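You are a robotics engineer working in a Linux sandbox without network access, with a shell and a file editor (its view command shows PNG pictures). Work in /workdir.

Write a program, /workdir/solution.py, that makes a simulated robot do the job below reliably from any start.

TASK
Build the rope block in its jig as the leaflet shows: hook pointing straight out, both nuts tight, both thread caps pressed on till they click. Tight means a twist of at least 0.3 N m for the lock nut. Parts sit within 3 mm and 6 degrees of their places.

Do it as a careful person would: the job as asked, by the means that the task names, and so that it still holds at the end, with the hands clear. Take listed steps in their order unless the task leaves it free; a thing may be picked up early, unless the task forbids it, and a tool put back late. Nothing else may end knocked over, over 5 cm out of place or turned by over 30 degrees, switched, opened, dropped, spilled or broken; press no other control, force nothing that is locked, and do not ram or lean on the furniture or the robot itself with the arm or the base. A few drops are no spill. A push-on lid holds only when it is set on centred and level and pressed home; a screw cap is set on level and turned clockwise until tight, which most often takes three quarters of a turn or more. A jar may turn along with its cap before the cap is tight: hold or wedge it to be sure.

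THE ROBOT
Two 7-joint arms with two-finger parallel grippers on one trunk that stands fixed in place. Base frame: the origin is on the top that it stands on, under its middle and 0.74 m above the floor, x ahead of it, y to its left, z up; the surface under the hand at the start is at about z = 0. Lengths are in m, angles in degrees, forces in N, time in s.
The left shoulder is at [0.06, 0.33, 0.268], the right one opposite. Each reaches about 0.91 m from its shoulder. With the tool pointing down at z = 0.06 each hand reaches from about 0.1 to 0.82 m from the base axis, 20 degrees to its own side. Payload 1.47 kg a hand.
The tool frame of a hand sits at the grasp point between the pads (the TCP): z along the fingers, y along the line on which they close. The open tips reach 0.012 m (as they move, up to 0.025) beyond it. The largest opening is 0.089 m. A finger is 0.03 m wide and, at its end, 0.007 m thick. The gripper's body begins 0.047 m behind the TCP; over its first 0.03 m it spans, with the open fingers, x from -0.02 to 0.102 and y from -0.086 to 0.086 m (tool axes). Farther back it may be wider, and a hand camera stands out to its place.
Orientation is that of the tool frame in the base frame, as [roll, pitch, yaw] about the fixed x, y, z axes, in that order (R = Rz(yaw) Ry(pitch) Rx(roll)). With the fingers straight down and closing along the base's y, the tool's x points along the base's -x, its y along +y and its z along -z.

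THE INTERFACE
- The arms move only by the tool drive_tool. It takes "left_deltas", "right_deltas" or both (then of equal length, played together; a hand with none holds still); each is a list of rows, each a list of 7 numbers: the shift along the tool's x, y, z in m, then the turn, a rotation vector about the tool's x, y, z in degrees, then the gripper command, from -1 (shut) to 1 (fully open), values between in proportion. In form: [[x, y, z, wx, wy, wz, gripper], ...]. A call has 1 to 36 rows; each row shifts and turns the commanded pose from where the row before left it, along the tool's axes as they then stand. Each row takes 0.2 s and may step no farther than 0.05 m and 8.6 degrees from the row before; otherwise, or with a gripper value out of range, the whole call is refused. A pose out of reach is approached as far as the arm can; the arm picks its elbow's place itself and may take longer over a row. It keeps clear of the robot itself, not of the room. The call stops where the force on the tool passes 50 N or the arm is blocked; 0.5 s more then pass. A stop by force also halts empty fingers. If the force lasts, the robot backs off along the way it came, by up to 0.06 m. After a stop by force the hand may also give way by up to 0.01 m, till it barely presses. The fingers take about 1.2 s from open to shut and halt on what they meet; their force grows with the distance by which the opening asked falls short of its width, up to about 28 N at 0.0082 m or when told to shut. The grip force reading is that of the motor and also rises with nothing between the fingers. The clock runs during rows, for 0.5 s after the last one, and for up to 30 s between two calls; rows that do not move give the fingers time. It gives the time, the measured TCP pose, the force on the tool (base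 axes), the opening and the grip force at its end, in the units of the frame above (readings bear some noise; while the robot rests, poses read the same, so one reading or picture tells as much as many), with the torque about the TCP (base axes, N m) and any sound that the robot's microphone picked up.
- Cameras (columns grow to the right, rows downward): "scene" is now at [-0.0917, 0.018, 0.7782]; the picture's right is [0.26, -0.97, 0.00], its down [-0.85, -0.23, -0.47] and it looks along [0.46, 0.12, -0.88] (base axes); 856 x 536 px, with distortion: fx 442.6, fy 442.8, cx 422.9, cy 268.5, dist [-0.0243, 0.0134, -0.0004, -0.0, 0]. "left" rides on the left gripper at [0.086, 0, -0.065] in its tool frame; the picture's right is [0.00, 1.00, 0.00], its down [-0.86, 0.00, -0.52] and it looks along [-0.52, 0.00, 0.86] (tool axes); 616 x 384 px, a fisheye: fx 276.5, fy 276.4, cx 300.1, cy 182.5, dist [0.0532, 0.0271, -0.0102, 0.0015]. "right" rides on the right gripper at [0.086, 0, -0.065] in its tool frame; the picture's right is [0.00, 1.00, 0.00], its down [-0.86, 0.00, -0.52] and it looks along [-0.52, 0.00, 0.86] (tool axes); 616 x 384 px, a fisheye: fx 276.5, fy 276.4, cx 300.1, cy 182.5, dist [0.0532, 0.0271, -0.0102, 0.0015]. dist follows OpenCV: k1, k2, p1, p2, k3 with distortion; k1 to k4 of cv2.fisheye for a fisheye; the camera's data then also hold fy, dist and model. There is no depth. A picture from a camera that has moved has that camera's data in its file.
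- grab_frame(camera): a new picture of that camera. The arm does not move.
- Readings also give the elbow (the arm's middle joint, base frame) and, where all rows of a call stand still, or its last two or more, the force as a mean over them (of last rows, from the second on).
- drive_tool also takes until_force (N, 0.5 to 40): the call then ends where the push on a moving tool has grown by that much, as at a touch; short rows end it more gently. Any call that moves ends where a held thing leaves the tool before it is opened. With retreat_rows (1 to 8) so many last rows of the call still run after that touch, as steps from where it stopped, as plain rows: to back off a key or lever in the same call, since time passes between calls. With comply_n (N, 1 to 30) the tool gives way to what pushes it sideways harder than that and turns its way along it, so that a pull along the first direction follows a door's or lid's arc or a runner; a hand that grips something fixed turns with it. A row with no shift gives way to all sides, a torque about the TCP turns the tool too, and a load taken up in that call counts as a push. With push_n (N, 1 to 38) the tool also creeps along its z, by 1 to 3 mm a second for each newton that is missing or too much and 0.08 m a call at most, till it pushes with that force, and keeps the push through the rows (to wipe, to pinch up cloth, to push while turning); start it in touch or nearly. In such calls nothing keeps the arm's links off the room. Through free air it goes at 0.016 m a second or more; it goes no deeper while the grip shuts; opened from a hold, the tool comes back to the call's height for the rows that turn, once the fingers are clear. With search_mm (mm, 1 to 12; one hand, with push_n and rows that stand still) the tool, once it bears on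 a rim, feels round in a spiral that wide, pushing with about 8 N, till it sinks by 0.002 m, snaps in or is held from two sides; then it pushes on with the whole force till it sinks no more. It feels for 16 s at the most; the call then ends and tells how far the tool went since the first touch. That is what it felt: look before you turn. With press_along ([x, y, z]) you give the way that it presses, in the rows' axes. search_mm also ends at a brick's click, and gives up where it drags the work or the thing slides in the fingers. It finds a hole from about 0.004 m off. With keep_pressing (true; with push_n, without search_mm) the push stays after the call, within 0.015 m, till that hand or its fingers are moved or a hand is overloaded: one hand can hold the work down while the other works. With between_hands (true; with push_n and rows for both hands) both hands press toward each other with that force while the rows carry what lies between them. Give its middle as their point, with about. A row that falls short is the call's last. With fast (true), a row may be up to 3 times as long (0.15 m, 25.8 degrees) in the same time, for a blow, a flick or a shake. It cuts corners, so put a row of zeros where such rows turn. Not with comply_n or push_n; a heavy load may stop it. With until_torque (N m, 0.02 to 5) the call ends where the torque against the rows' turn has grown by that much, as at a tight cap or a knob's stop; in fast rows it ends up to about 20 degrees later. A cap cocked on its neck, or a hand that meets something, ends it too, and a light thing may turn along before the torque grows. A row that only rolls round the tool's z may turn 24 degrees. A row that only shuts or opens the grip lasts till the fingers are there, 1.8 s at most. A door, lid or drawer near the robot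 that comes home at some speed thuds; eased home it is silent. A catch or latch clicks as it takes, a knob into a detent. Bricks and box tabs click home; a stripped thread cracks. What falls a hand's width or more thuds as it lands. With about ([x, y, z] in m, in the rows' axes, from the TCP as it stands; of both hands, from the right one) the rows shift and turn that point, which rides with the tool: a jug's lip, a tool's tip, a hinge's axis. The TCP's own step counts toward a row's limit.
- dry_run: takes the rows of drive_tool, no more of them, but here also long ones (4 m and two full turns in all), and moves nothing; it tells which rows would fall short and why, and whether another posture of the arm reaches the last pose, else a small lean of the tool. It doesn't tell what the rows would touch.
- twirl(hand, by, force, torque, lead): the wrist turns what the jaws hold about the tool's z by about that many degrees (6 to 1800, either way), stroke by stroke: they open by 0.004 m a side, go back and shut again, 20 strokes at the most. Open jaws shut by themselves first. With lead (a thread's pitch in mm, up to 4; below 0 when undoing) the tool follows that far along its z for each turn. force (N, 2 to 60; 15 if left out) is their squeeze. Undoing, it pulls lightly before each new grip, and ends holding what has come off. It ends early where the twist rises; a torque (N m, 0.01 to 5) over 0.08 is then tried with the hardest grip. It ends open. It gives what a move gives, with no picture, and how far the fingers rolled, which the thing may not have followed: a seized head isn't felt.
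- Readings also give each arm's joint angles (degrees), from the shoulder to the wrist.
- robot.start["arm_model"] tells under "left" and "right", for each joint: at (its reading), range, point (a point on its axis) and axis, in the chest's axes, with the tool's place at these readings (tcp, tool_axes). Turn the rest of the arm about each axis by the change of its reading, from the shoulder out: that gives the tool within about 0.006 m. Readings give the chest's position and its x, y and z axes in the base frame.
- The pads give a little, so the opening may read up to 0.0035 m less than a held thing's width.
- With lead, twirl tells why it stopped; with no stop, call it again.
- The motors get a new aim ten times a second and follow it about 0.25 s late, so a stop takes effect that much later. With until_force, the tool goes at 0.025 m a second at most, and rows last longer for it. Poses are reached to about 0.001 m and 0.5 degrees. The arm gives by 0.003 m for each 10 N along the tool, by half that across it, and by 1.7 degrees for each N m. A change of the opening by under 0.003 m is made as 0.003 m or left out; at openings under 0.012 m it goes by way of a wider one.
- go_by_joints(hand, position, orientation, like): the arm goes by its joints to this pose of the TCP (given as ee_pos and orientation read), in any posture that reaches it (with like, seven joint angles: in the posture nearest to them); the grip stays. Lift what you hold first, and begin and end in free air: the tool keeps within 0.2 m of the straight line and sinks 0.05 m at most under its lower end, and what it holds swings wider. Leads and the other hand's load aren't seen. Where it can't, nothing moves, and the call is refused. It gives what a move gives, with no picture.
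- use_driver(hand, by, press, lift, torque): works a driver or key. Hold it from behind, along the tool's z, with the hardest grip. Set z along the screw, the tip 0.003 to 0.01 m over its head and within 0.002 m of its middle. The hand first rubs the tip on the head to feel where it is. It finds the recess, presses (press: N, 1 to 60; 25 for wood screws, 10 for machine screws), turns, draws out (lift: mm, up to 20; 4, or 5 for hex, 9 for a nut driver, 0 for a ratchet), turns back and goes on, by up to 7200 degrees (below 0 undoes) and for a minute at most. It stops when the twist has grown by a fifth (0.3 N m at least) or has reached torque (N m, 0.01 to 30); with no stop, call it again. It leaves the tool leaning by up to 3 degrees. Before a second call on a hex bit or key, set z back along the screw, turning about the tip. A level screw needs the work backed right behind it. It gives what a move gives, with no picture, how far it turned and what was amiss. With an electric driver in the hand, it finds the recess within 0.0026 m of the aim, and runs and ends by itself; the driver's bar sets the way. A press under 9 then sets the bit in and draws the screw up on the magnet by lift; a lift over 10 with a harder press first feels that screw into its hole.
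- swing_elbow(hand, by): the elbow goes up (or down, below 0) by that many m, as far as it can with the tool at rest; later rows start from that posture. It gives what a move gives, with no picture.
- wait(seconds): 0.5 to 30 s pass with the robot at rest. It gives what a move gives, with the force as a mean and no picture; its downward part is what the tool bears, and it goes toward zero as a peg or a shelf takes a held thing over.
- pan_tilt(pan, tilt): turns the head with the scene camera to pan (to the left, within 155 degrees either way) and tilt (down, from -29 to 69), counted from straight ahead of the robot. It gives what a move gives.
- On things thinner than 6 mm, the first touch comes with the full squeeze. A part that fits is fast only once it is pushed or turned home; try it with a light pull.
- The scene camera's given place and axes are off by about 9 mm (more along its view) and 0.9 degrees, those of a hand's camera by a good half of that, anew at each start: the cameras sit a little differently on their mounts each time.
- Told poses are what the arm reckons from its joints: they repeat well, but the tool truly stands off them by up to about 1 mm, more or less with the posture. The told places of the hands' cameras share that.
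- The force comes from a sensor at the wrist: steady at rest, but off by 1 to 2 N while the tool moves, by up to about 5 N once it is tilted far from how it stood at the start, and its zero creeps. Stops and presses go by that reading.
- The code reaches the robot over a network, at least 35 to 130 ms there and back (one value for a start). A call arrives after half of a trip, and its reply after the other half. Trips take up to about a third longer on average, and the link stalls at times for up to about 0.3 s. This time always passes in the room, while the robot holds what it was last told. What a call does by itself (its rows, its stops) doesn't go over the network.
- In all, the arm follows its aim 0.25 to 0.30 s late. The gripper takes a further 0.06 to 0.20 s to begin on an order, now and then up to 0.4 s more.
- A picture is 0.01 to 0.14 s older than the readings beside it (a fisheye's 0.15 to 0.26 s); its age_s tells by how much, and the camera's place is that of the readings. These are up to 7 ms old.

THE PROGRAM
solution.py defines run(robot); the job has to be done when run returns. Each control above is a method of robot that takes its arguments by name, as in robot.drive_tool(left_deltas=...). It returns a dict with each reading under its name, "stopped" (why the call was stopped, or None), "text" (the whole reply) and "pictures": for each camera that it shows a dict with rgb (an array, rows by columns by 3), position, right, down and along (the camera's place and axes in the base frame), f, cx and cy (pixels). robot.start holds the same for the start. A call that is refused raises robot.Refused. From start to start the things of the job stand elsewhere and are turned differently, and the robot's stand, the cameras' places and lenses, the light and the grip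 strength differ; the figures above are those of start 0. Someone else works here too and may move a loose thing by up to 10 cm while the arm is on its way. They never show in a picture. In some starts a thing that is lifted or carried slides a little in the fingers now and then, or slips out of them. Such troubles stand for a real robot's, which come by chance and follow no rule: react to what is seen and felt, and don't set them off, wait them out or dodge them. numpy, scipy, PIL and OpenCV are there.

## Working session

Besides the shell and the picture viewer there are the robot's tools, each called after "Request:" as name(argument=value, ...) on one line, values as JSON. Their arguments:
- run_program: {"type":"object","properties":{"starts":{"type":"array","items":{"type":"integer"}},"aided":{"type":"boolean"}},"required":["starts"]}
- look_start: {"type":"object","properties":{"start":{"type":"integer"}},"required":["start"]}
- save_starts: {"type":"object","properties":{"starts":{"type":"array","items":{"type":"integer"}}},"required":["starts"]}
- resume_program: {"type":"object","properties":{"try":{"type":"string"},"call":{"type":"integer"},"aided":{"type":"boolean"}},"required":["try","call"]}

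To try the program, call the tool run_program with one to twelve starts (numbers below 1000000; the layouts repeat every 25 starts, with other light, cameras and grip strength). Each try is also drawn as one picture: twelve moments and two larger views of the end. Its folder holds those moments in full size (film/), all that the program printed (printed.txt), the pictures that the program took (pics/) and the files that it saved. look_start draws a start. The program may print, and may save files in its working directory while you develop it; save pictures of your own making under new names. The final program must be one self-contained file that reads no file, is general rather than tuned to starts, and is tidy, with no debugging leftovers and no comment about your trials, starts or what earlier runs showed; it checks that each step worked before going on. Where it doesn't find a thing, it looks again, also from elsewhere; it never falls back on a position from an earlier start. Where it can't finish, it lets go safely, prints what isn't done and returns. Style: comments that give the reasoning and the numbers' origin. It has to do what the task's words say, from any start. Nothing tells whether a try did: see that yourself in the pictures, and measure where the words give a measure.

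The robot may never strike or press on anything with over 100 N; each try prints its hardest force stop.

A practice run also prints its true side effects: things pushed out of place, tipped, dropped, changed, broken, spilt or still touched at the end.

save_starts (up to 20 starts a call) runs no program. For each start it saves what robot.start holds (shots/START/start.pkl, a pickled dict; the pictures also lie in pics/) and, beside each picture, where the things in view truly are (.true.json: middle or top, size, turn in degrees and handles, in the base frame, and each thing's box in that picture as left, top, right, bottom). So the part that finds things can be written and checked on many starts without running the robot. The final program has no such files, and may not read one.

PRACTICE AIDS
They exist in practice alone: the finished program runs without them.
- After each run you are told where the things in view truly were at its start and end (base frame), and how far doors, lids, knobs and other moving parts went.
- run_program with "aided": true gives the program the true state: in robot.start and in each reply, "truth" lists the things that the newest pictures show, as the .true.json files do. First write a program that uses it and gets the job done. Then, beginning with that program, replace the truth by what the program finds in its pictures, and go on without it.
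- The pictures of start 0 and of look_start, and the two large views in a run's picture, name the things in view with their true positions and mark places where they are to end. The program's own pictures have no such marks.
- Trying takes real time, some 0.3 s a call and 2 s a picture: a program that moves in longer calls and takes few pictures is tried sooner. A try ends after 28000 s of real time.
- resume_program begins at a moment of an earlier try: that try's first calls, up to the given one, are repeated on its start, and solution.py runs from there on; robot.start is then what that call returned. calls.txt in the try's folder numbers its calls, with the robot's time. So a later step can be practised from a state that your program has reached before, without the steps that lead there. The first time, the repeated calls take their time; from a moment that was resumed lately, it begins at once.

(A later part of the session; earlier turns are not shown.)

```bash
cd /workdir && cat src/h_job.py | tail -n +331
```

```text
            raise Trouble(f"the fingers met something beside the {kind.name}")
        width = hand.grip(0.0)
        # The pads give by up to 3.5 mm, and a nut is 2.6 mm wider over its corners.
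        if not -0.005 < width - kind.width() < 0.003:
            hand.grip(kind.opening())
            raise Trouble(f"the fingers closed to {width * 1000:.0f} mm on the {kind.name}")
        self.bench.loose.remove(part)
        in_hand = compose(invert(hand.pose()), part.pose)
        in_hand[0][1] = invert(grasp)[0][1]             # the fingers have centred it
        self.held = Part(kind, in_hand)
        hand.lift(hand.aim[0][2] + 0.045)
        return hand

    def holds(self, hand):
        return hand.reading("grip_width") > self.held.kind.width() - 0.006

    def still_held(self, hand):
        if not self.holds(hand):
            raise Trouble(f"the {self.held.kind.name} slipped out of the fingers")

    def release(self, hand):
        kind, self.held = self.held.kind, None
        hand.grip(kind.opening())

    def spare_place(self, hand, step):
        """A tool pose that sets the held part on free table, from where it can go straight to its pin."""
        bench, kind, grasp = self.bench, self.held.kind, invert(self.held.pose)
        solids = bench.obstacles(hand)
        spots = np.array([(x, y, 0.004) for x in np.arange(0.14, 0.7, 0.03) for y in np.arange(-0.45, 0.46, 0.03)])
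        room = np.min([solid.distance(spots) for solid in solids], axis=0)
        table = sample(self.chart.ring_share("table", 0, 0.08), self.chart.cells(spots))
        reach = np.linalg.norm(spots[:, :2] - hand.shoulder[:2], axis=1)
        cost = np.abs(reach - 0.42) + 0.5 * np.linalg.norm(spots - hand.aim[0], axis=1) - 4 * np.minimum(room, 0.07)
        for index in np.argsort(cost):
            if room[index] < kind.radius + 0.02 or table[index] < 0.6:
                continue
            azimuth = bearing(spots[index] - hand.shoulder)
            for roll in (0, 40, -40, 80, -80, 120, -120):
                part = Part(kind, flat_pose(spots[index], 0, azimuth + 180 + roll - yaw_and_lean(grasp[1])[0]))
                pose, points = compose(part.pose, grasp), apply(part.pose, kind.points())
                if (min(solid.distance(points).min() for solid in solids) > 0.015
                        and not self.mover.has_failed(hand, raised(pose, 0.045))
                        and self.mover.clear(hand, [pose, raised(pose, 0.045), raised(pose, 0.075)], kind.opening(), solids)
                        and self.choices(part, step, direct_only=True)):
                    return part, pose
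        raise Trouble(f"there is no free place for the {kind.name}")

    def set_down(self, hand, step):
        part, pose = self.spare_place(hand, step)
        self.mover.carry(hand, self.held, raised(pose, 0.045))
        self.still_held(hand)
        hand.lower(pose, 3)
        self.release(hand)
        self.bench.loose.append(part)
        hand.lift(pose[0][2] + 0.075)

    # ---- Putting a part on its pin ----

    def measure_pins(self, views):
        """Fits the pinned plate's pose to the bare pins; returns whether they were seen."""
        bench = self.bench
        load = [apply(self.held.pose, self.held.kind.points())] if self.held else []
        masks = [view.unhidden([apply(view.tool, points) for points in load]) for view in views]
        bare = bench.bare_from(0), bench.bare_from(PIN_GAP)
        if min(bare) > PIN_TOP:
            return False
        turns = range(-4, 5, 2) if max(bare) < PIN_TOP else (0,)        # one pin alone tells no turn
        pose, share = locate(views, masks, lambda eye: pin_edges(eye, *bare), bench.plate, 0.003, turns)
        if share > 0.4:
            bench.plate = pose
        return share > 0.4

    def measure_held(self, view):
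        """Fits the held part's edges; returns whether it still sits as it was gripped."""
        view = copy.copy(view)
        view.tool = self.bench.origin
        kind, before, mask = self.held.kind, self.held.pose, view.unhidden()
        pose, share = locate([view], [mask], kind.edges, before, 0.005, kind.turns())
        if kind.foot:       # a plate is held off its middle, and may droop
            def place(x, level=pose):
                return compose(level, (x[:3], turn("zy", x[3:]))), None

            x, share = fit_edges([view], [mask], lambda x, eye: kind.edges(eye), place,
                                 (0.001, 0.001, 0.001, 2.0, 2.0), (3, 2, 1.5, 1, 1))
            pose = place(x)[0]
        self.held.pose = pose
        return (share > (0.7 if kind.foot else 0.4)
                and math.dist(pose[0], before[0]) < (0.004 if kind is HOOK else 0.002))

    def line_up(self, hand, step):
        """Looks at the pins from both sides of the load, then returns the tool's pose at the seat."""
        seat = self.seat_pose(hand, step, invert(self.held.pose))
        if seat is None:
            return None
        views, yaw = [], yaw_and_lean(seat[1])[0]
        above = raised(seat, 0.135 - step.pose()[0][2])
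        sides = [np.r_[0.03 * heading(yaw) + side * heading(yaw + 90), 0] for side in (0.06, -0.06)]
        for shift in sorted(sides, key=lambda shift: math.dist(above[0] + shift, hand.aim[0])):
            self.mover.carry(hand, self.held, (above[0] + shift, above[1]))
            self.still_held(hand)
            views.append(hand.look())
        self.still_held(hand)
        if not self.measure_held(views[-1]):
            return None
        if not self.measure_pins(views):
            raise Trouble("the pins are not where they were")
        return self.seat_pose(hand, step, invert(self.held.pose))

    def feel_for_hole(self, hand, step):
        """Rubs the held part round on the ledge where it has caught; returns whether it sank in.

        The spiral's turns lie 0.45 mm apart, about the play of a bore, and it ends 2.5 mm out.
        A plate is rocked as well, for its second hole. A push of 2 N does not tilt the part.
        """
        hole = flat_pose(apply(self.bench.plate, (step.x, 0, 0)), 0)
        tool, level = compose(invert(hole), hand.aim), hand.pose()[0][2]
        poses = []
        for angle in 214 * np.sqrt(np.arange(1, 91)):           # 0.5 mm apart
            radius = 0.00045 * angle / 360
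            rock = 700 * radius * heading(1.6 * angle)[1] if step.kind.foot else 0.0
            poses.append(compose(hole, compose(flat_pose(radius * heading(angle), 0, rock), tool)))
        for first in range(0, len(poses), 5):
            hand.rub(poses[first:first + 5], 2)
            if hand.pose()[0][2] < level - 0.0015:
                return True
        return False

    def slide_on(self, hand, step, seat):
        """Lowers the held part over its pin; returns whether it went all the way.

        It may catch on the pin's tip, on its shoulder or on the bush. A stop comes 0.25 s late,
        so the way down is slow: more than a few newtons would tilt the part in the fingers.
        """
        hand.move(hand.line(raised(seat, hand.aim[0][2] - seat[0][2])))
        hand.move(hand.line(raised(seat, PIN_TOP + 0.004 - step.pose()[0][2]), step=0.01), rest=2)
        # On the lowest seats the hand would meet the pins' tips; the part slides the rest alone.
        body = apply(seat, hand_points(round(step.kind.opening(), 3))[1])
        short = next(z for z in np.arange(0.0005, 0.06, 0.001)
                     if all(pin.distance(body + z * UP).min() > 0.002 for pin in self.bench.pins()))
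        goal = raised(seat, short)
        ledge = step.seat + BUSH.height if step.kind is HOOK else PIN_SHOULDER         # the lowest one

        def past():
            return ledge - step.pose()[0][2] - (hand.pose()[0][2] - seat[0][2])

        for _ in range(12):
            self.still_held(hand)
            if hand.lower(goal, 5 if past() > 0.01 else 1.5 if step.kind.tail else 2.5, 0.0012) < 0.002:
                return True
            if not self.feel_for_hole(hand, step):
                break
            goal = np.r_[hand.pose()[0][:2], goal[0][2]], hand.aim[1]
            hand.follow([raised(goal, hand.aim[0][2] - goal[0][2])])        # takes the side load off
        # Lifting a part that jams this far down would draw others off with it; let go, it settles.
        if past() > 0.006:
            return True
        hand.lift(seat[0][2] + 0.135 - step.pose()[0][2])
        return False

    def seated(self, hand, step):
        """Looks whether the colours of the part's top show round its pin, at the right height."""
        bench, kind = self.bench, step.kind
        yaw = yaw_and_lean(hand.aim[1])[0]
        middle = apply(bench.plate, (step.x, 0, 0))[:2]
        hand.lift(0.15)
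        hand.opening = FULL_OPENING
        bench.built.append(Part(kind, step.pose()))
        for aside in (0.0, 0.03):
            hand.move(hand.arc((np.r_[middle + 0.03 * heading(yaw) + aside * heading(yaw + 90), 0.15], tool_axes(yaw))))
            view = hand.look()
            self.measure_pins([view])
            top = raised(compose(bench.plate, step.pose()), kind.height)
            pins = [post(bench.plate, 0.006, top[0][2], PIN_TOP, x).points() for x in (0, PIN_GAP)]
            mask, colours = view.unhidden([] if kind is CAP else pins, margin=1), colours_of(view.tone)
            pixels = view.project(apply(top, ring(*kind.top[1:])))
            # The share is 0.7 or more with the part there, and 0.35 at most without it.
            if np.average(sample(colours[kind.top[0]], pixels), weights=sample(mask, pixels) + 1e-6) > 0.5:
                return True
        bench.built.pop()
        return False

    def twist(self, hand):
        """Turns the shut fingers on the nut; returns the greatest twist that they kept up.

        A brisk stroke tightens most. The slow one after it passes all of a flat and a corner
        and reads the wrist's sensor at rest, until the twist is a tenth above what is asked.
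        """
        radius, azimuth, z, roll, _ = hand.polar(hand.aim)
        hand.opening = NUT.opening()
        hand.move(hand.arc(hand.from_polar(radius, azimuth, z, np.clip(roll, 40, 150), 0)), rest=1)
        (place, axes), zero, twist = hand.aim, hand.reading("moment")[2], 0.0
        hand.grip(0.0)
        hand.follow([(place, axes @ turn("z", angle)) for angle in range(23, 116, 23)])
        for angle in range(118, 185, 3):
            hand.follow([(place, axes @ turn("z", angle))])
            twist = max(twist, hand.reading("moment")[2] - zero)
            if twist >= 1.1 * TIGHT:
                break
        hand.grip(NUT.opening())
        return twist

    def tighten(self, hand, step):
        """Runs the nut down its thread, six turns of 1.5 mm, and tightens it."""
        xy = apply(self.bench.plate, (step.x, 0, 0))[:2]
        hand.opening = NUT.opening()
        hand.move(hand.line((np.r_[xy, hand.aim[0][2]], hand.aim[1])))
        for lap in range(8):
            # The tips go down with the nut, 3 mm a lap, but must stay above the top plate.
            tips = max(step.rest + 0.002 - 0.003 * lap, step.seat + 0.0035)
            hand.lower((np.r_[xy, tips + tip_reach(NUT.width())], tool_axes(yaw_and_lean(hand.aim[1])[0])), 6)
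            if lap >= 3 and self.twist(hand) >= TIGHT:
                hand.lift(0.15)
                self.bench.built[-1].pose[0][2] = step.seat
                return
            hand.twirl(720, 1.5)
        raise Trouble("the nut does not get tight")

    def press(self, hand, step):
        """Presses the cap home with the shut fingertips; it takes up to about 35 N."""
        xy = apply(self.bench.plate, (step.x, 0, 0))[:2]
        home = np.array([*xy, step.seat + CAP.height + tip_reach(0)]), tool_axes(yaw_and_lean(hand.aim[1])[0])
        hand.grip(0.0)
        hand.move(hand.line(raised(home, 0.008)))
        for force in (24, 32, 39):
            # The arm gives by 3 mm for each 10 N.
            hand.follow(hand.line(raised(home, -0.016), step=0.001), until_force=force)
            clicked = bool(hand.reply.get("heard"))
            hand.move(hand.line(raised(home, 0.004)))
            if clicked:
                return
        raise Trouble("the cap did not click")

    def place(self, step):
        """Fetches a part and slides it on. One that sits badly in the fingers is set down instead."""
        hand = self.pick(step)
        for _ in range(2):
            seat = self.line_up(hand, step)
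            if seat is None:
                break
            if self.slide_on(hand, step, seat):
                self.release(hand)
                return
        self.set_down(hand, step)

    def empty_hand(self, step):
        """After a trouble: sets down what the hand still holds, and lifts it clear."""
        hand = self.mover.active
        for _ in range(4):
            with contextlib.suppress(Trouble):
                hand.lift(min(hand.aim[0][2] + 0.045, 0.16))
                if self.held and self.holds(hand):
                    self.set_down(hand, step)
                self.held = None
                return
        if self.held:
            raise Stuck(f"there is no way to set the {step.kind.name} down")

    def put_on(self, step):
        """Tries until the part is seen on its pin; returns the hand that put it there."""
        for _ in range(25):
            try:
                self.place(step)
            except Trouble as trouble:
                print(f"{step.name()}: {trouble}")
                self.empty_hand(step)
            hand = self.mover.active
            below = hand.aim[0][:2]
            if math.dist(below, apply(self.bench.plate, (step.x, 0, 0))[:2]) < 0.045 and self.seated(hand, step):
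                return hand
            self.search([step.kind], [below])       # for one that has dropped
        raise Stuck(f"the {step.kind.name} does not get onto its pin")

    def build(self):
        self.get_ready()
        self.survey()
        while self.steps:
            step = self.steps[0]
            hand = self.put_on(step)
            if step.kind is NUT:
                self.tighten(hand, step)
            if step.kind is CAP:
                self.press(hand, step)
            self.steps.pop(0)

    def leave(self):
        """Lets go of anything still held, right on what lies below, and takes the hand clear."""
        hand = self.mover.active
        if self.held:
            hand.lower(raised(hand.aim, 0.025 - hand.aim[0][2]), 3)
            self.release(hand)
        if hand:
            hand.lift(0.15)
            self.mover.park()


def run(robot):
    job = Job(robot)
    try:
        job.build()
        print("The rope block is built.")
    except (Trouble, Stuck, robot.Refused) as trouble:
        print(f"Stopped: {trouble}. Not done: {job.steps[0].name()} and the {len(job.steps) - 1} steps after it.")
    with contextlib.suppress(Trouble, robot.Refused):
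        job.leave()
```

```bash
cd /workdir && cat src/d_parts.py src/f_bench.py
```

```text
# --------------------------------------------------------------------------
# The parts' shapes, measured in calibrated close-ups. Each has its origin on the underside,
# in the middle of its (main) hole; x runs toward a plate's small hole, the hook's bend or a
# flat of the nut.
# --------------------------------------------------------------------------

PIN_GAP = 0.046
PIN_SHOULDER, PIN_TOP = 0.074, 0.096     # the pins are 12 mm thick up to the first, then 10 mm
BORE = 0.0064                            # radius of the holes that go over the pins
BIG_END, SMALL_END = 0.029, 0.015        # radii of the plates' teardrop
JIG_TOP, RAIL_TOP = 0.012, 0.014         # the pinned plate lies flush with the jig's board

# The hook's bar: x, y and radius along its middle line, which lies 7.5 mm up.
HOOK_BAR = np.array([(14.1, -0.3, 5.8), (26.2, 0.8, 6.2), (46.1, 18.6, 6.8), (59.3, 20.6, 6.9),
                     (71.0, 12.7, 7.6), (75.2, 0.4, 7.6), (70.7, -12.9, 6.9), (60.0, -20.1, 5.5),
                     (48.0, -21.5, 3.9), (39.6, -25.2, 1.7)]) / 1000


def circle(radius, z, x=0.0, count=36):
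    """Points and tangents of a level circle; the tangents run counter-clockwise."""
    angle = (np.arange(count) + 0.5) * 2 * np.pi / count
    out = np.column_stack([np.cos(angle), np.sin(angle), 0 * angle])
    return out * radius + [x, 0, z], np.cross(UP, out)


def polygon(corners, z, spacing):
    """Evenly spaced points and tangents along a closed level polygon."""
    closed = np.vstack([corners, corners[:1]])
    length = np.r_[0, np.cumsum(np.linalg.norm(np.diff(closed, axis=0), axis=1))]
    count = round(length[-1] / spacing)
    at = (np.arange(count) + 0.5) * length[-1] / count
    here, ahead = (np.column_stack([*(np.interp(s, length, c) for c in closed.T), 0 * at + z])
                   for s in (at, at + 1e-5))
    return here, (ahead - here) / np.linalg.norm(ahead - here, axis=1)[:, None]


def teardrop(grow=0.0):
    """Corners of the plates' outline, counter-clockwise."""
    flank = math.degrees(math.acos((BIG_END - SMALL_END) / PIN_GAP))
    big = [(BIG_END + grow) * heading(a) for a in np.linspace(flank, 360 - flank, 60)]
    small = [(SMALL_END + grow) * heading(a) + [PIN_GAP, 0] for a in np.linspace(-flank, flank, 30)]
    return np.array(big + small)


def joined(*edges):
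    return np.vstack([edge[0] for edge in edges]), np.vstack([edge[1] for edge in edges])


def hook_bar(shares):
    """Middle points, directions and radii of the hook's bar at these shares of each stretch."""
    steps = np.diff(HOOK_BAR, axis=0)
    at = np.vstack([HOOK_BAR[:-1] + share * steps for share in shares])
    along = np.tile(steps * [1, 1, 0], (len(shares), 1))
    return at * [1, 1, 0] + 0.0075 * UP, along / np.linalg.norm(along, axis=1)[:, None], at[:, 2:]


def hook_edges(eye):
    middle, along, radius = hook_bar((0.25, 0.42, 0.58, 0.75))
    aside = np.cross(along, eye - middle)
    aside *= radius / np.linalg.norm(aside, axis=1)[:, None]
    return joined(circle(0.015, 0.015), circle(0.0099, 0.015), (middle + aside, along), (middle - aside, -along))


def pin_edges(eye, main_from, hook_from):
    """The edges of both pins, each above the height from which it is bare."""
    edges = []
    for x, bare in ((0.0, main_from), (PIN_GAP, hook_from)):
        if bare > PIN_TOP:
            continue
        toward = eye[:2] - [x, 0]
        for radius, low, high in ((0.006, 0.0, PIN_SHOULDER), (0.0049, PIN_SHOULDER, PIN_TOP)):
            z = np.arange(max(low + 0.002, bare + 0.004), high - 0.002, 0.0025)
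            grazing = math.degrees(math.acos(min(1.0, radius / np.linalg.norm(toward))))
            for side in (1, -1):
                xy = radius * heading(bearing(toward) + side * grazing) + [x, 0]
                edges.append((np.column_stack([0 * z + xy[0], 0 * z + xy[1], z]), np.outer(0 * z + side, UP)))
        rim, tangents = circle(0.0049, PIN_TOP - 0.001, x, 24)       # under the chamfered end
        far = np.cross(tangents, UP)[:, :2] @ toward < 0
        edges += [circle(0.0037, PIN_TOP + 0.0007, x, 16), (rim[far], tangents[far])]
    return joined(*edges)


def ring(inner, outer, x=0.0):
    """Points that fill a level ring."""
    return np.vstack([circle(r, 0, x, 24)[0] for r in np.linspace(inner, outer, 3)])


@dataclass(eq=False)
class Kind:
    name: str
    radius: float           # of the round end, by which all but the hook are gripped
    height: float
    edges: object           # eye -> edge points and tangents
    top: tuple              # (colour, inner radius, outer radius) that tells it from the part below it
    colours: tuple          # (colour, inner radius, outer radius, least share) round the hole
    tail: tuple = ()        # (colour, points, least share) that tell how it is turned
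    foot: float = 0.0       # height at which it lies ready
    tip_rise: float = 0.002     # the fingertips' height above its underside in a grip

    def discs(self):
        """Its footprint as circles (x, y, radius)."""
        if self is HOOK:
            middle, _, radius = hook_bar((0.0, 0.5))
            return [(0, 0, self.radius), *np.hstack([middle[:, :2], radius])]
        if self.tail:
            return [(PIN_GAP * u, 0, BIG_END + (SMALL_END - BIG_END) * u) for u in (0, 0.35, 0.7, 1)]
        return [(0, 0, self.radius * (1.15 if self is NUT else 1))]

    def points(self):
        return np.vstack([circle(radius, z, x, 12)[0] + [0, y, 0]
                          for x, y, radius in self.discs() for z in (0, self.height)])

    def turns(self):
        """The turns to try when its edges are sought: any for a nut, a few degrees for the rest."""
        return range(-30, 30, 10) if self is NUT else range(-6, 7, 2) if self.tail else (0,)

    def width(self):
        return 0.0135 if self is HOOK else 2 * self.radius

    def opening(self):
        """The hook's eye and tip leave little room beside its shank."""
        return self.width() + (0.008 if self is HOOK else 0.014)


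def round_kind(name, radius, height, rims, top, colours, **more):
    edge = joined(*(circle(*rim) for rim in rims))
    return Kind(name, radius, height, lambda eye: edge, top, colours, **more)


def plate_kind(name, height, foot, colour, least, around, grow=0.0003):
    edge = joined(polygon(teardrop(grow), height, 0.003), *(circle(BORE, height, x, 24) for x in (0, PIN_GAP)))
    inside, outside = (polygon(teardrop(by), 0, 0.004)[0] for by in (-0.005, 0.004))
    return Kind(name, BIG_END, height, lambda eye: edge, (colour, 0.0078, 0.010),
                ((colour, 0.010, 0.027, least), ("no " + colour, 0.031, 0.036, 0.55), around),
                ((colour, inside[inside[:, 0] > 0.02], least), ("no " + colour, outside[outside[:, 0] > 0.02], 0.6)),
                foot, 0.0005)


def leaflet_edges(eye):
    """The lower and the side edges of the A3 leaflet, which leans back by 27 degrees."""
    points, tangents = polygon(np.array([(-0.21, 0), (0.21, 0), (0.21, 0.297), (-0.21, 0.297)]), 0, 0.01)
    axes = turn("x", 63)
    keep = (points[:, 1] < 0.2) & (eye @ axes[:, 2] > 0.03)
    return points[keep] @ axes.T, tangents[keep] @ axes.T


SHEAVE = round_kind("sheave", 0.028, 0.016, ((0.028, 0.0154), (0.0109, 0.016), (BORE, 0.016)), ("brass", 0.0078, 0.010),
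                    (("grey", 0.015, 0.026, 0.7), ("brass", 0.0075, 0.0105, 0.35), ("bench", 0.034, 0.04, 0.25)))
SPACER = round_kind("spacer", 0.011, 0.016, ((0.0108, 0.016), (BORE, 0.016)), ("black", 0.0075, 0.010),
                    (("black", 0.007, 0.0105, 0.6), ("dark", 0.0, 0.007, 0.7), ("no black", 0.014, 0.018, 0.6),
                     ("bench", 0.018, 0.024, 0.45)), tip_rise=0.004)
BUSH = round_kind("brass bush", 0.0095, 0.016, ((0.009, 0.016), (BORE, 0.016)), ("brass", 0.007, 0.0086),
                  (("brass", 0.007, 0.0088, 0.45), ("dark", 0.0, 0.004, 0.6), ("no yellow", 0.011, 0.015, 0.85),
                   ("bench", 0.013, 0.019, 0.45)), tip_rise=0.004)
CAP = round_kind("thread cap", 0.009, 0.015, ((0.009, 0.0135),), ("orange", 0.0, 0.007),
                 (("orange", 0.0, 0.008, 0.7), ("no orange", 0.011, 0.015, 0.6), ("bench", 0.017, 0.022, 0.35)),
                 tip_rise=0.003)
NUT_EDGE = joined(polygon(np.array([0.0098 * heading(a) for a in range(30, 390, 60)]), 0.012, 0.0016),
                  circle(0.005, 0.012, count=24))
NUT = Kind("lock nut", 0.0085, 0.012, lambda eye: NUT_EDGE, ("grey", 0.006, 0.008),
           (("grey", 0.006, 0.008, 0.55), ("dark", 0.0, 0.003, 0.2), ("no grey", 0.012, 0.015, 0.6),
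            ("bench", 0.013, 0.018, 0.3)))
HOOK = Kind("hook", 0.015, 0.015, hook_edges, ("yellow", 0.0112, 0.014),
            (("yellow", 0.0112, 0.014, 0.5), ("no yellow", 0.0, 0.008, 0.7), ("no yellow", 0.018, 0.022, 0.65)),
            (("yellow", hook_bar((0.25, 0.75))[0] * [1, 1, 0], 0.7),), tip_rise=0.001)
DIVIDER = plate_kind("divider plate", 0.004, RAIL_TOP, "grey", 0.6, ("bench", 0.034, 0.046, 0.4))
TOP_PLATE = plate_kind("top plate", 0.006, RAIL_TOP, "red", 0.6, ("bench", 0.034, 0.046, 0.4))
# The pins hide some of the pinned plate, and the edge of its pocket adds 1.3 mm.
PINNED_PLATE = plate_kind("pinned plate", JIG_TOP, 0.0, "red", 0.45, ("wood", 0.034, 0.046, 0.6), grow=0.0013)


# --------------------------------------------------------------------------
# What stands where, and how far a hand stays from it
# --------------------------------------------------------------------------

class Solid:
    """A box, given by its ranges in a frame and widened by `radius`; a line so becomes a cylinder."""

    def __init__(self, frame, x, y, z, radius=0.0):
        ranges = np.array([x, y, z], float)
        self.pose = apply(frame, ranges.mean(1)), frame[1]
        self.half, self.radius = np.ptp(ranges, axis=1) / 2, radius
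        self.extent = np.abs(frame[1]) @ (self.half + [radius, radius, 0])     # along the base's axes

    def distance(self, points):
        q = np.abs((points - self.pose[0]) @ self.pose[1]) - self.half
        x, y, z = q.T
        aside = np.hypot(np.maximum(x, 0), np.maximum(y, 0)) + np.minimum(np.maximum(x, y), 0) - self.radius
        return np.hypot(np.maximum(aside, 0), np.maximum(z, 0)) + np.minimum(np.maximum(aside, z), 0)

    def points(self):
        box = box_points(-self.half, self.half, 0.06)
        return apply(self.pose, (box[:, None] + circle(self.radius, 0, count=10)[0]).reshape(-1, 3))


def post(frame, radius, low, high, x=0.0, y=0.0):
    return Solid(frame, (x, x), (y, y), (low, high), radius)


@dataclass(eq=False)
class Part:
    kind: Kind
    pose: tuple
    score: float = 1.0

    def offset(self, other):
        """How far the farthest bit of it lies from the same bit of another part."""
        spots = [(x, y, 0) for x, y, _ in self.kind.discs()]
        return np.linalg.norm(apply(self.pose, spots) - apply(other.pose, spots), axis=1).max()

    def solids(self):
        return [post(self.pose, radius, 0, self.kind.height, x, y) for x, y, radius in self.kind.discs()]


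@functools.cache
def hand_points(opening):
    """The surface of the fingers, and that of the hand above them with its camera and wrist."""
    boxes = finger_boxes(opening)
    links = min(0.086, opening / 2 + 0.05)
    body = [((-0.02, -links, -0.09), (0.02, links, -0.047)), ((0.02, -0.025, -0.10), (0.11, 0.025, -0.047)),
            ((-0.04, -0.055, -0.18), (0.04, 0.055, -0.085))]
    return (np.vstack([box_points(*box, 0.005) for box in boxes[:4]]),
            np.vstack([*(box_points(*box, 0.008) for box in boxes[4:] + body),
                       *(circle(0.05, z, count=16)[0] for z in np.arange(-0.29, -0.17, 0.02))]))


class Bench:
    """Everything on the table. Places in the jig are given in the frame of the pinned plate."""

    def __init__(self, hands):
        self.hands = hands
        self.origin = flat_pose((0, 0), 0)
        self.robot = [post(self.origin, 0.05, 0, 0.02), post(self.origin, 0.04, 0, 0.7)]     # the mast
        for hand in hands:
            self.robot += [post(self.origin, 0.065, 0, 0.02, *hand.shoulder[:2]),
                           post(self.origin, 0.052, 0, 0.2, *hand.shoulder[:2]),
                           post(self.origin, 0.07, 0.2, 0.35, *hand.shoulder[:2])]
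        self.leaflet, self.walls, self.rack, self.spanner = [], [], [], []
        self.jig = None         # the pinned plate's pose as it lay at first, square in its pocket
        self.plate = None       # the same now; it has 1 mm and 3 degrees of play
        self.loose, self.built = [], []

    def set_leaflet(self, pose):
        """The leaflet leans on a foot 0.193 m deep. It stands at the back of the table, so
        the wall is taken to begin 0.04 m behind it, though not within the arms' own bulk."""
        self.leaflet = [Solid(compose(pose, (np.zeros(3), turn("x", 63))), (-0.21, 0.21), (0, 0.297), (-0.006, 0)),
                        Solid(pose, (-0.21, 0.21), (0, 0.193), (0, 0.008)),
                        Solid(pose, (-0.17, 0.17), (0.1, 0.193), (0, 0.2))]
        yaw = bearing(pose[1][:, 0])
        room = flat_pose((0, 0), 0, yaw + wrap(bearing(self.jig[1][:, 0]) - yaw, 90))
        behind = max(*(apply(pose, [(-0.21, 0.233, 0), (0.21, 0.233, 0)]) @ room[1][:, 1]),
                     *(hand.shoulder @ room[1][:, 1] + 0.13 for hand in self.hands))
        self.walls = [Solid(room, (-2, 2), (behind, behind + 1), (0, 2))]

    def set_rack(self):
        """The rack's rails lie under the plates, 0.012 m to the small end's side of their main holes."""
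        holes = apply(invert(self.jig), [part.pose[0] for part in self.loose if part.kind.foot])
        if len(holes):
            x = np.median(holes[:, 0]) + 0.012
            self.rack = [Solid(self.jig, (x - 0.03, x + 0.03), (holes[:, 1].min() - 0.05, holes[:, 1].max() + 0.05),
                               (0, RAIL_TOP - 0.003))]

    def set_spanner(self, blue):
        """The spanner stands in a small block, its blue handle 0.085 m long and on top."""
        middle = blue.mean(0)
        frame = flat_pose(middle, 0, bearing(np.linalg.svd(blue - middle, full_matrices=False)[2][0]))
        self.spanner = [Solid(frame, (-0.038, 0.038), (0, 0), (0.083, 0.102), 0.011),
                        post(frame, 0.015, 0, 0.09), Solid(frame, (-0.024, 0.024), (-0.024, 0.024), (0, 0.03))]

    def board(self):
        """The jig's board, and the block on which the hook rests."""
        return [Solid(self.jig, (-0.052, 0.128), (-0.051, 0.051), (0, JIG_TOP)),
                Solid(self.jig, (0.094, 0.128), (-0.041, 0.041), (0, 0.032))]

    def pins(self):
        return [post(self.plate, 0.006, 0, PIN_TOP, x) for x in (0, PIN_GAP)]

    def stack(self):
        parts = [Part(part.kind, compose(self.plate, part.pose)) for part in self.built]
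        return self.pins() + [solid for part in parts for solid in part.solids()]

    def bare_from(self, x):
        """The height above which the pin at `x` is bare."""
        return max([JIG_TOP] + [part.pose[0][2] + part.kind.height for part in self.built
                                if part.pose[0][0] == x or part.kind.foot])

    def screens(self):
        """Point sets of all that stands tall and so hides the table."""
        solids = self.robot + self.leaflet + self.spanner + (self.stack() if self.built else [])
        return [points[points[:, 2] < 0.3] for points in (solid.points() for solid in solids)]

    def fixed(self):
        return self.robot + self.leaflet + self.walls + self.spanner + self.rack

    def obstacles(self, hand, without=None, jig=True):
        """All that a hand must keep clear of; the other arm counts as parked straight ahead."""
        other = next(h for h in self.hands if h is not hand.plain)
        parked = flat_pose(other.shoulder, 0)
        solids = self.fixed() + [Solid(parked, (-0.2, 0.41), (-0.085, 0.085), (0.33, 0.8)),
                                 post(parked, 0.125, 0.39, 0.8, -0.03)]       # its upper arm
        if jig:
            solids += self.board() + self.stack()
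        return solids + [solid for part in self.loose if part is not without for solid in part.solids()]

    def clearance(self, hand, pose, opening, solids, load=None, swing=20.0):
        """The gap, up to 0.02 m, that is left beyond the margins; negative if there is none.

        The margins are 1 mm at the fingers, 4 mm at the hand and its load, and the links' own
        thickness along the forearm. Driven by its tool, the arm lets its elbow wander aside.
        """
        if not hand.reaches(pose):
            return -1.0
        fingers, body = hand_points(round(opening, 3))
        points = apply(pose, np.vstack([fingers, body] + ([] if load is None else [load])))
        margins = np.where(np.arange(len(points)) < len(fingers), 0.001, 0.004)
        gap = min(0.02, points[len(fingers):len(fingers) + len(body), 2].min() - 0.006)
        lowest, highest = points.min(0) - 0.025, points.max(0) + 0.025
        for solid in solids:
            low, high = solid.pose[0] - solid.extent, solid.pose[0] + solid.extent
            if (low < highest).all() and (high > lowest).all():
                near = points[:, 2] < high[2] + 0.025
                gap = (solid.distance(points[near]) - margins[near]).min(initial=gap)
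        for side in (-swing, swing):
            forearm = np.linspace(*hand.arm(pose, side), 6)
            for solid in self.leaflet + self.walls:
                gap = min(gap, (solid.distance(forearm) - np.linspace(0.055, 0.11, 6)).min())
        return gap

    def lying(self, kind):
        return [part for part in self.loose if part.kind is kind]

    def ground(self, place):
        """The height of what lies under a place: the rack's rails, the jig's board or the table."""
        spot = np.array([[*place[:2], 0.004]])
        for solids, height in ((self.rack, RAIL_TOP), (self.board(), JIG_TOP)):
            if any(solid.distance(spot)[0] < 0 for solid in solids):
                return height
        return 0.0

    def on_open_table(self, kind, xy):
        """Whether a loose part can lie there at all; what seems to lie elsewhere is a false find.

        The dark gaps between the table's edge and the wall look much like spacers.
        """
        spot = np.array([[*xy, 0.004]])
        solids = self.robot + self.leaflet + self.spanner + self.board() + ([] if kind.foot else self.rack)
        return (all(solid.distance(spot)[0] > 0.004 for solid in solids)
                and all(wall.distance(spot)[0] > 0.06 for wall in self.walls))

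    def notice(self, chart, kinds):
        """Brings the list of loose parts up to date with what a map shows.

        Colours place a part only to some millimetres, so one that is found about where it
        was known to be keeps its place.
        """
        for kind in kinds:
            found = [Part(kind, pose, score) for score, pose in chart.find(kind)
                     if score > (0.7 if kind.tail else 0.75) and self.on_open_table(kind, pose[0][:2])]
            for part in found if self.rack else ():
                z = self.ground(part.pose[0])
                part.pose[0][:] = *chart.true_place(part.pose[0][:2], z + kind.height), z
            for part in self.lying(kind):
                same = next((new for new in found if new.offset(part) < 0.008), None)
                if same:
                    part.score = max(part.score, same.score)
                    found.remove(same)
                elif chart.shows(part) or any(math.dist(new.pose[0], part.pose[0]) < 2 * kind.radius for new in found):
                    self.loose.remove(part)
            self.loose += found
```

```bash
cd /workdir && cat src/e_find.py src/g_move.py
```

```text
# --------------------------------------------------------------------------
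# Finding things in a picture
# --------------------------------------------------------------------------

def ramp(values, zero, one):
    return np.clip((values - zero) / (one - zero), 0, 1)


def colours_of(tone):
    """How much each place looks like each material, from 0 to 1.

    The bounds lie between the materials' colours as measured under changing light, in logs
    relative to the table (light, red, blue): steel (-0.1 to 0.8, 0.13, 0.19), black plastic
    (-0.8, 0.14, 0.16), brass (-0.1, 0.3, -0.4), yellow (0.3, 0.3, -1.0), orange (-0.2, 0.85,
    -0.6), red (-0.7, 1.1, 0.1), wood (0.27, 0.31, -0.09).
    """
    light = np.log(tone[..., 1])
    red, blue = np.log(tone[..., 0]) - light, np.log(tone[..., 2]) - light
    table = ramp(np.hypot(red, blue), 0.12, 0.06)
    grey = ramp(blue, 0.04, 0.11) * ramp(red, 0.32, 0.22) * ramp(light, -0.45, -0.25)
    wood = ramp(np.hypot(red - 0.31, blue + 0.09), 0.16, 0.08) * ramp(light, -0.6, -0.3)
    return {
        "table": table, "grey": grey, "wood": wood, "bench": np.maximum(table, wood),
        "paper": ramp(red, 0.08, 0.14) * ramp(red, 0.45, 0.35) * ramp(light, 0.05, 0.2) * ramp(blue, 0.0, 0.06),
        "dark": ramp(light, -0.1, -0.5),
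        "black": ramp(light, -0.35, -0.55) * ramp(red, 0.4, 0.3) * ramp(blue, -0.1, 0.03),
        "brass": ramp(blue, -0.1, -0.22) * ramp(red, 0.08, 0.18) * ramp(red, 0.6, 0.45) * ramp(light, -0.7, -0.45),
        "yellow": ramp(blue, -0.4, -0.6) * ramp(red, 0.6, 0.45) * ramp(light, -0.2, 0.0),
        "orange": ramp(red, 0.45, 0.6) * ramp(blue, -0.15, -0.3),
        "red": ramp(red, 0.6, 0.8) * ramp(blue, -0.2, -0.08),
        "blue": ramp(blue, 0.45, 0.65) * ramp(red, 0.0, -0.2),
    }


class Map:
    """Pictures redrawn as one view from straight above, true to scale at the parts' height."""

    def __init__(self, low, high, cell, level=0.015, eye=None):
        self.corner, self.cell, self.level, self.eye = np.asarray(low, float), cell, level, eye
        x, y = np.meshgrid(np.arange(low[0], high[0], cell), np.arange(low[1], high[1], cell))
        self.points = np.dstack([x, y, 0 * x + level]).astype(np.float32)
        self.total, self.weight = np.zeros(self.points.shape, np.float32), np.zeros(x.shape, np.float32)
        self.colours = None

    def add(self, view, solids=(), slant=55):
        """Close and steep views count most; none is used beyond `slant` degrees from the vertical."""
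        eye = view.camera()[0]
        low, high = (np.maximum(0, (eye[:2] + s * 1.45 * eye[2] - self.corner) / self.cell).astype(int)
                     for s in (-1, 1))
        part = np.s_[low[1]:high[1], low[0]:high[0]]
        if self.weight[part].size:
            distance = np.linalg.norm(self.points[part] - eye, axis=-1)
            steep = (eye[2] - self.level) / distance
            pixels = view.project(self.points[part])
            usable = sample(view.unhidden(solids), pixels) * (steep > heading(slant)[0])
            weight = usable * steep ** 12 / distance ** 2
            self.total[part] += weight[..., None] * sample(view.tone, pixels)
            self.weight[part] += weight
        self.colours = None
        return self

    def colour(self, name):
        if self.colours is None:
            seen = (self.weight > 0).astype(np.float32)
            tone = (self.total + 1e-9) / (self.weight[..., None] + 1e-9)
            self.colours = {key: share * seen for key, share in colours_of(tone).items()} | {"seen": seen}
        return self.colours["seen"] - self.colours[name[3:]] if name.startswith("no ") else self.colours[name]

    def ring_share(self, colour, inner, outer):
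        half = math.ceil(outer / self.cell) + 1
        radius = np.hypot(*np.mgrid[-half:half + 1, -half:half + 1]) * self.cell
        kernel = np.clip(np.minimum(radius - inner, outer - radius) / self.cell + 0.5, 0, 1)
        return cv2.filter2D(self.colour(colour), -1, kernel / kernel.sum(), borderType=cv2.BORDER_CONSTANT)

    def cells(self, points):
        return (points[..., :2] - self.corner) / self.cell

    def true_place(self, xy, z):
        """Where a thing at height z lies that the map shows at xy; known for a map of one picture."""
        if self.eye is None:
            return xy
        return self.eye[:2] + (xy - self.eye[:2]) * (self.eye[2] - z) / (self.eye[2] - self.level)

    def shows(self, part):
        """Whether the map covers a part's place, with enough around it to find it there."""
        around = np.vstack([part.kind.points(), circle(part.kind.radius + 0.015, 0)[0]])
        cells = self.cells(apply(part.pose, around))
        inside = (cells > 0).all() and (cells < np.array(self.weight.shape[::-1]) - 1).all()
        return inside and sample(self.colour("seen"), cells).min() > 0.5

    def find(self, kind):
        """The places where the kind's colours are seen, as (score, pose), the best first."""
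        score = np.float32(1)
        for colour, inner, outer, least in kind.colours:
            share = self.ring_share(colour, inner, outer)
            score = score * share * (share >= least)
        found = []
        for _ in range(10):
            row, column = np.unravel_index(score.argmax(), score.shape)
            best, xy, yaw = float(score[row, column]), self.points[row, column, :2], 0.0
            if best <= 0:
                break
            cv2.circle(score, (int(column), int(row)), round(1.6 * kind.radius / self.cell), 0, -1)
            if kind.tail:
                yaws = np.arange(0, 360, 2.0)
                fits = np.ones(len(yaws))
                for colour, points, least in kind.tail:
                    turned = np.array([apply(flat_pose(xy, 0, a), points) for a in yaws])
                    share = sample(self.colour(colour), self.cells(turned)).mean(1)
                    fits *= share * (share >= least)
                best, yaw = best * fits.max(), bearing(sum(heading(a) for a in yaws[fits >= 0.95 * fits.max()]))
            if best > 0:
                found.append((best ** (1 / len(kind.colours + kind.tail)), flat_pose(xy, kind.foot, yaw)))
        return sorted(found, key=lambda item: -item[0])

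    def find_leaflet(self, jig):
        """The leaflet's lower edge: 0.42 m of paper with table before it, facing the jig.

        Returns the pose of the edge's middle, its y pointing back, or None.
        """
        half = math.ceil(0.27 / self.cell)
        y, x = np.mgrid[-half:half + 1, -half:half + 1] * self.cell
        best, pose = 0.25, None
        for yaw in range(0, 360, 2):
            u, v = (x * c + y * s for c, s in (heading(yaw), heading(yaw + 90)))
            score = (self.points[..., :2] - jig[0][:2]) @ heading(yaw + 90) > 0.1
            for colour, patch in (("paper", (abs(u) < 0.21) & (abs(v - 0.015) < 0.01)),
                                  ("table", (abs(u) < 0.21) & (abs(v + 0.017) < 0.01)),
                                  ("no paper", (abs(abs(u) - 0.235) < 0.02) & (abs(v - 0.005) < 0.015))):
                score = score * cv2.filter2D(self.colour(colour), -1, patch / patch.sum())
            if score.max() > best:
                best, pose = score.max(), flat_pose(self.points.reshape(-1, 3)[score.argmax()], 0, yaw)
        return pose


def close_up(view, solids=()):
    """The map of one picture, at about its own resolution and up to 46 degrees from the vertical."""
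    eye = view.camera()[0]
    chart = Map(eye[:2] - 1.05 * eye[2], eye[:2] + 1.05 * eye[2], min(eye[2] / 220, 0.0015), eye=eye)
    return chart.add(view, solids, 46)


def fit_level(views, masks, edges, pose, spread, windows):
    """Fits the place and turn of a shape that lies level; returns its pose and the fit's share."""
    def place(x):
        return compose(pose, flat_pose(x, 0, x[2])), None

    x, share = fit_edges(views, masks, lambda x, eye: edges(eye), place, [spread[0], *spread], windows)
    return place(x)[0], share


def locate(views, masks, edges, pose, reach, turns):
    """As `fit_level`, for a shape within `reach` of a pose and turned from it by one of `turns`.

    Rims and bores lie so close together that a fit could settle on the wrong ones, so it
    begins from the point of a grid where the whole outline lies best on edges.
    """
    steps = np.arange(-reach, reach + 1e-6, 0.0005)
    shifts = np.array([(x, y, 0) for x in steps for y in steps if math.hypot(x, y) <= reach]) @ pose[1].T
    starts = []
    for yaw in turns:
        start, score = compose(pose, flat_pose((0, 0), 0, yaw)), np.zeros(len(shifts))
        for view, mask in zip(views, masks):
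            points, tangents = edges(apply(invert(start), view.camera()[0]))
            pixels = view.project(apply(start, points) + shifts[:, None])
            slope = np.linalg.norm(view.slope(pixels, view.trace(start, points, tangents)[1]), axis=-1)
            score += ((np.tanh(slope / 12) - 0.5) * sample(mask, pixels)).sum(1)      # hidden points are neutral
        starts.append((score.max(), (start[0] + shifts[score.argmax()], start[1])))
    start = max(starts, key=lambda item: item[0])[1]
    return fit_level(views, masks, edges, start, (0.001, 3.0 if len(turns) > 1 else 1e-3), (1.5, 1.0, 1.0))


def calibrate(views, jig):
    """Fits the camera's mount and the pinned plate's pose to pictures from all round the jig.

    The told mount is off by several millimetres, while the bores leave 0.4 mm of play. The
    plate's outline gives a first fit; the pins' tips, 84 mm higher, then fix the rest.
    """
    hand = views[0].hand
    # The mount's error shifts the plate another way in each picture, so the mean place is near the truth.
    finds = [find for view in views for find in close_up(view).find(PINNED_PLATE)[:1]]
    if finds:
        best = max(finds, key=lambda find: find[0])[1]
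        seen = [pose for _, pose in finds if math.dist(pose[0], best[0]) < 0.025]
        jig = flat_pose(np.mean([pose[0] for pose in seen], axis=0), 0, bearing(sum(pose[1][:, 0] for pose in seen)))
    rim = polygon(teardrop(0.0013), JIG_TOP, 0.002)
    for edges, spread, windows in (
            (lambda x, eye: rim, (0.006, 1.0, 0.01, 5.0), (12, 6, 3, 1.5, 1)),
            (lambda x, eye: joined(rim, pin_edges(eye, JIG_TOP + 0.004, JIG_TOP + 0.004)),
             (0.003, 0.5, 0.002, 1.0), (2, 1.5, 1, 1))):
        def place(x, jig=jig, mount=hand.mount):
            return (compose(jig, flat_pose(x[6:8], 0, x[8])),
                    compose(mount, (x[:3], Rotation.from_rotvec(x[3:6], degrees=True).as_matrix())))

        x, share = fit_edges(views, [view.unhidden(margin=12) for view in views], edges, place,
                             np.repeat(spread, (3, 3, 2, 1)), windows)
        jig, hand.mount = place(x)
    return jig, share


# --------------------------------------------------------------------------
# Ways and grips
# --------------------------------------------------------------------------

def grasps(kind):
    """The tool's poses, in a part's frame, from which that part can be gripped, as (lean, pose).

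    The hook is taken by the slanting stretch of its shank, the only place where it cannot
    pivot between the pads; all else across the round end. A leaning tool reaches close to the
    shoulder or far from it. It holds the part near its fingers' lower corners.
    """
    spot = (0.0344, 0.0091) if kind is HOOK else (0, 0)
    yaws = ((37.3, 217.3) if kind is HOOK else (0, 180) if kind.tail
            else range(30, 390, 60) if kind is NUT else range(0, 360, 15))
    for lean in (0, -6, 10, -12) + (() if kind is HOOK else (20, -20, 28, -30, -40)):
        shift = 0.0 if kind is HOOK else float(np.clip(lean / 1500, -0.008, 0.008))
        rise = max(kind.tip_rise, 0.0005 + (0.015 - abs(shift)) * abs(math.sin(math.radians(lean))))
        if rise <= 0.6 * kind.height:
            for yaw in yaws:
                axes = tool_axes(yaw, lean)
                yield lean, (np.array([*spot, rise]) - axes @ [shift, 0, tip_reach(kind.width())], axes)


def hover(pose):
    """The pose above a grip from which the part is looked at; a lean that lowers the camera needs more."""
    return raised(pose, 0.075 + 0.002 * max(0, yaw_and_lean(pose[1])[1]))


class Mover:
    """Plans and makes the moves. One arm works at a time while the other is parked."""

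    def __init__(self, bench):
        self.bench = bench
        self.active = None
        self.failed = []        # (hand, pose) that the robot could not reach

    def has_failed(self, hand, pose):
        return any(hand is h and math.dist(pose[0], p[0]) < 0.02 and np.trace(pose[1].T @ p[1]) > 2.98
                   for h, p in self.failed)

    def failures_near(self, hand, pose):
        """How often the arm has failed with its wrist about there."""
        return sum(hand is h and math.dist(apply(pose, (0, 0, -0.25)), apply(p, (0, 0, -0.25))) < 0.05
                   for h, p in self.failed)

    def clear(self, hand, poses, opening, solids, load=None, swing=20.0):
        return all(self.bench.clearance(hand, pose, opening, solids, load, swing) > 0 for pose in poses)

    def ways_up(self, hand, pose, height):
        """Ways from a pose up to a height: straight up, or else first out of the robot's corners."""
        radius, azimuth, z, roll, lean = hand.polar(pose)
        within = (hand.from_polar(r, azimuth, max(z, height), roll, lean) for r in np.arange(radius, 0.1, -0.02))
        yield [pose] + hand.line(next(filter(hand.reaches, within), pose), pose)
        if radius < 0.25 or abs(azimuth) > 70:
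            for limit in (60, 30, 0) if radius < 0.25 else (70,):
                out = hand.from_polar(max(radius, 0.28), np.clip(azimuth, -limit, limit), z, roll, lean)
                yield [pose] + hand.arc(out, pose) + hand.line(raised(out, max(0, height - z)), out)

    def route(self, hand, start, goal, opening, solids, load=None):
        """The lowest clear way between two poses, or None."""
        if not self.clear(hand, [goal], opening, solids, load):
            return None
        for height in (0.0, 0.14, 0.18, 0.24, HIGH):
            ups, downs = ([way for way in self.ways_up(hand, pose, height)
                           if self.clear(hand, way[1:], opening, solids, load)] for pose in (start, goal))
            for up, down in itertools.product(ups, downs):
                across = hand.arc(down[-1], up[-1])
                if self.clear(hand, across, opening, solids, load):
                    return up[1:] + across + down[-2::-1]
        return None

    def approach(self, hand, goal, opening):
        """A high pose from which the goal is in easy reach, and the way down from it; or None."""
        radius, azimuth, _, roll, lean = hand.polar(goal)
        solids = self.bench.obstacles(hand)
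        if hand.flip:       # as the wrist turns over, the tool swings out by 0.2 m
            highs = [hand.from_polar(r, hand.side * a, HIGH, roll, 0) for r, a in ((0.3, 0), (0.42, -25))]
            highs = [high for high in highs if all(wall.distance(high[0][None]) > 0.3 for wall in self.bench.walls)]
        else:
            highs = [hand.from_polar(r, np.clip(azimuth, -limit, limit), HIGH, roll, tilt) for r, limit, tilt in (
                (np.clip(radius, 0.3, 0.55), 80, 0), (0.48, 80, 0), (0.48, 80, lean), (0.38, 80, 0), (0.38, 30, 0))]
        for high in highs:
            if self.clear(hand, [high], opening, solids):
                way = self.route(hand, high, goal, opening, solids)
                if way:
                    return high, way
        return None

    def rise(self, hand):
        """Takes an empty hand up to the travelling height."""
        if hand.aim[0][2] < HIGH - 0.02:
            found = self.approach(hand, hand.aim, hand.opening)
            if found:
                hand.move(found[1][-2::-1] + [found[0]])
            else:
                radius, azimuth, _, roll, _ = hand.polar(hand.aim)
                hand.lift(0.14)
                hand.move(hand.line(hand.from_polar(np.clip(radius, 0.3, 0.55), azimuth, HIGH, roll, 0)))

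    def swing(self, hand, high):
        """Goes between high poses, on a wider arc where the elbow would swing back to the wall."""
        plain = hand.plain
        if hand.reading("joint angles")[5] < 0:         # the wrist is flipped
            plain.unfold(hand.aim)
        if not self.clear(plain, hand.arc(high), hand.opening, self.bench.walls, swing=0.0):
            for pose in (hand.aim, high):
                plain.unfold(hand.from_polar(0.48, *hand.polar(pose)[1:]))
        plain.unfold(high)
        if hand.flip:
            hand.unfold(high)

    def park(self):
        if self.active:
            self.rise(self.active)
            self.swing(self.active.plain, self.active.from_polar(0.3, 0, HIGH, 0, 0))
            self.active = None

    def drive(self, hand, poses, rest=0):
        """Follows a way after asking the robot; a goal that it cannot reach is not tried again."""
        try:
            if not hand.can_follow(poses):
                raise Trouble(f"the {hand.name} arm cannot get there")
            hand.move(poses, rest)
        except Trouble:
            self.failed.append((hand, poses[-1]))
            raise

    def travel(self, hand, goal, opening):
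        """Takes an empty hand to a pose: directly if it is near, else by way of a high pose."""
        way = None
        if hand is not self.active:
            self.park()
        elif math.dist(hand.aim[0], goal[0]) < 0.13 and abs(hand.polar(hand.aim)[3] - hand.polar(goal)[3]) < 65:
            way = self.route(hand, hand.aim, goal, max(opening, hand.opening), self.bench.obstacles(hand))
        self.active = hand
        if not way:
            found = self.approach(hand, goal, opening)
            if not found:
                self.failed.append((hand, goal))
                raise Trouble(f"the {hand.name} arm has no clear way")
            self.rise(hand)
            self.swing(hand, found[0])
            way = found[1]
        hand.opening = opening
        self.drive(hand, way)

    def reach_down(self, hand, pose, short):
        """Goes from the hover pose to just above a pose, if the robot can follow all the way down."""
        way = hand.line(hover(pose)) + hand.line(raised(pose, short), hover(pose), 0.02)
        if not hand.can_follow(way + [pose]):
            self.failed.append((hand, hover(pose)))
            raise Trouble(f"the {hand.name} arm cannot reach down there")
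        hand.move(way, rest=1)

    def carry(self, hand, held, goal):
        load = apply(held.pose, held.kind.points())
        way = self.route(hand, hand.aim, goal, held.kind.width(), self.bench.obstacles(hand), load)
        if not way:
            raise Trouble(f"there is no clear way for the {held.kind.name}")
        self.drive(hand, way)
```

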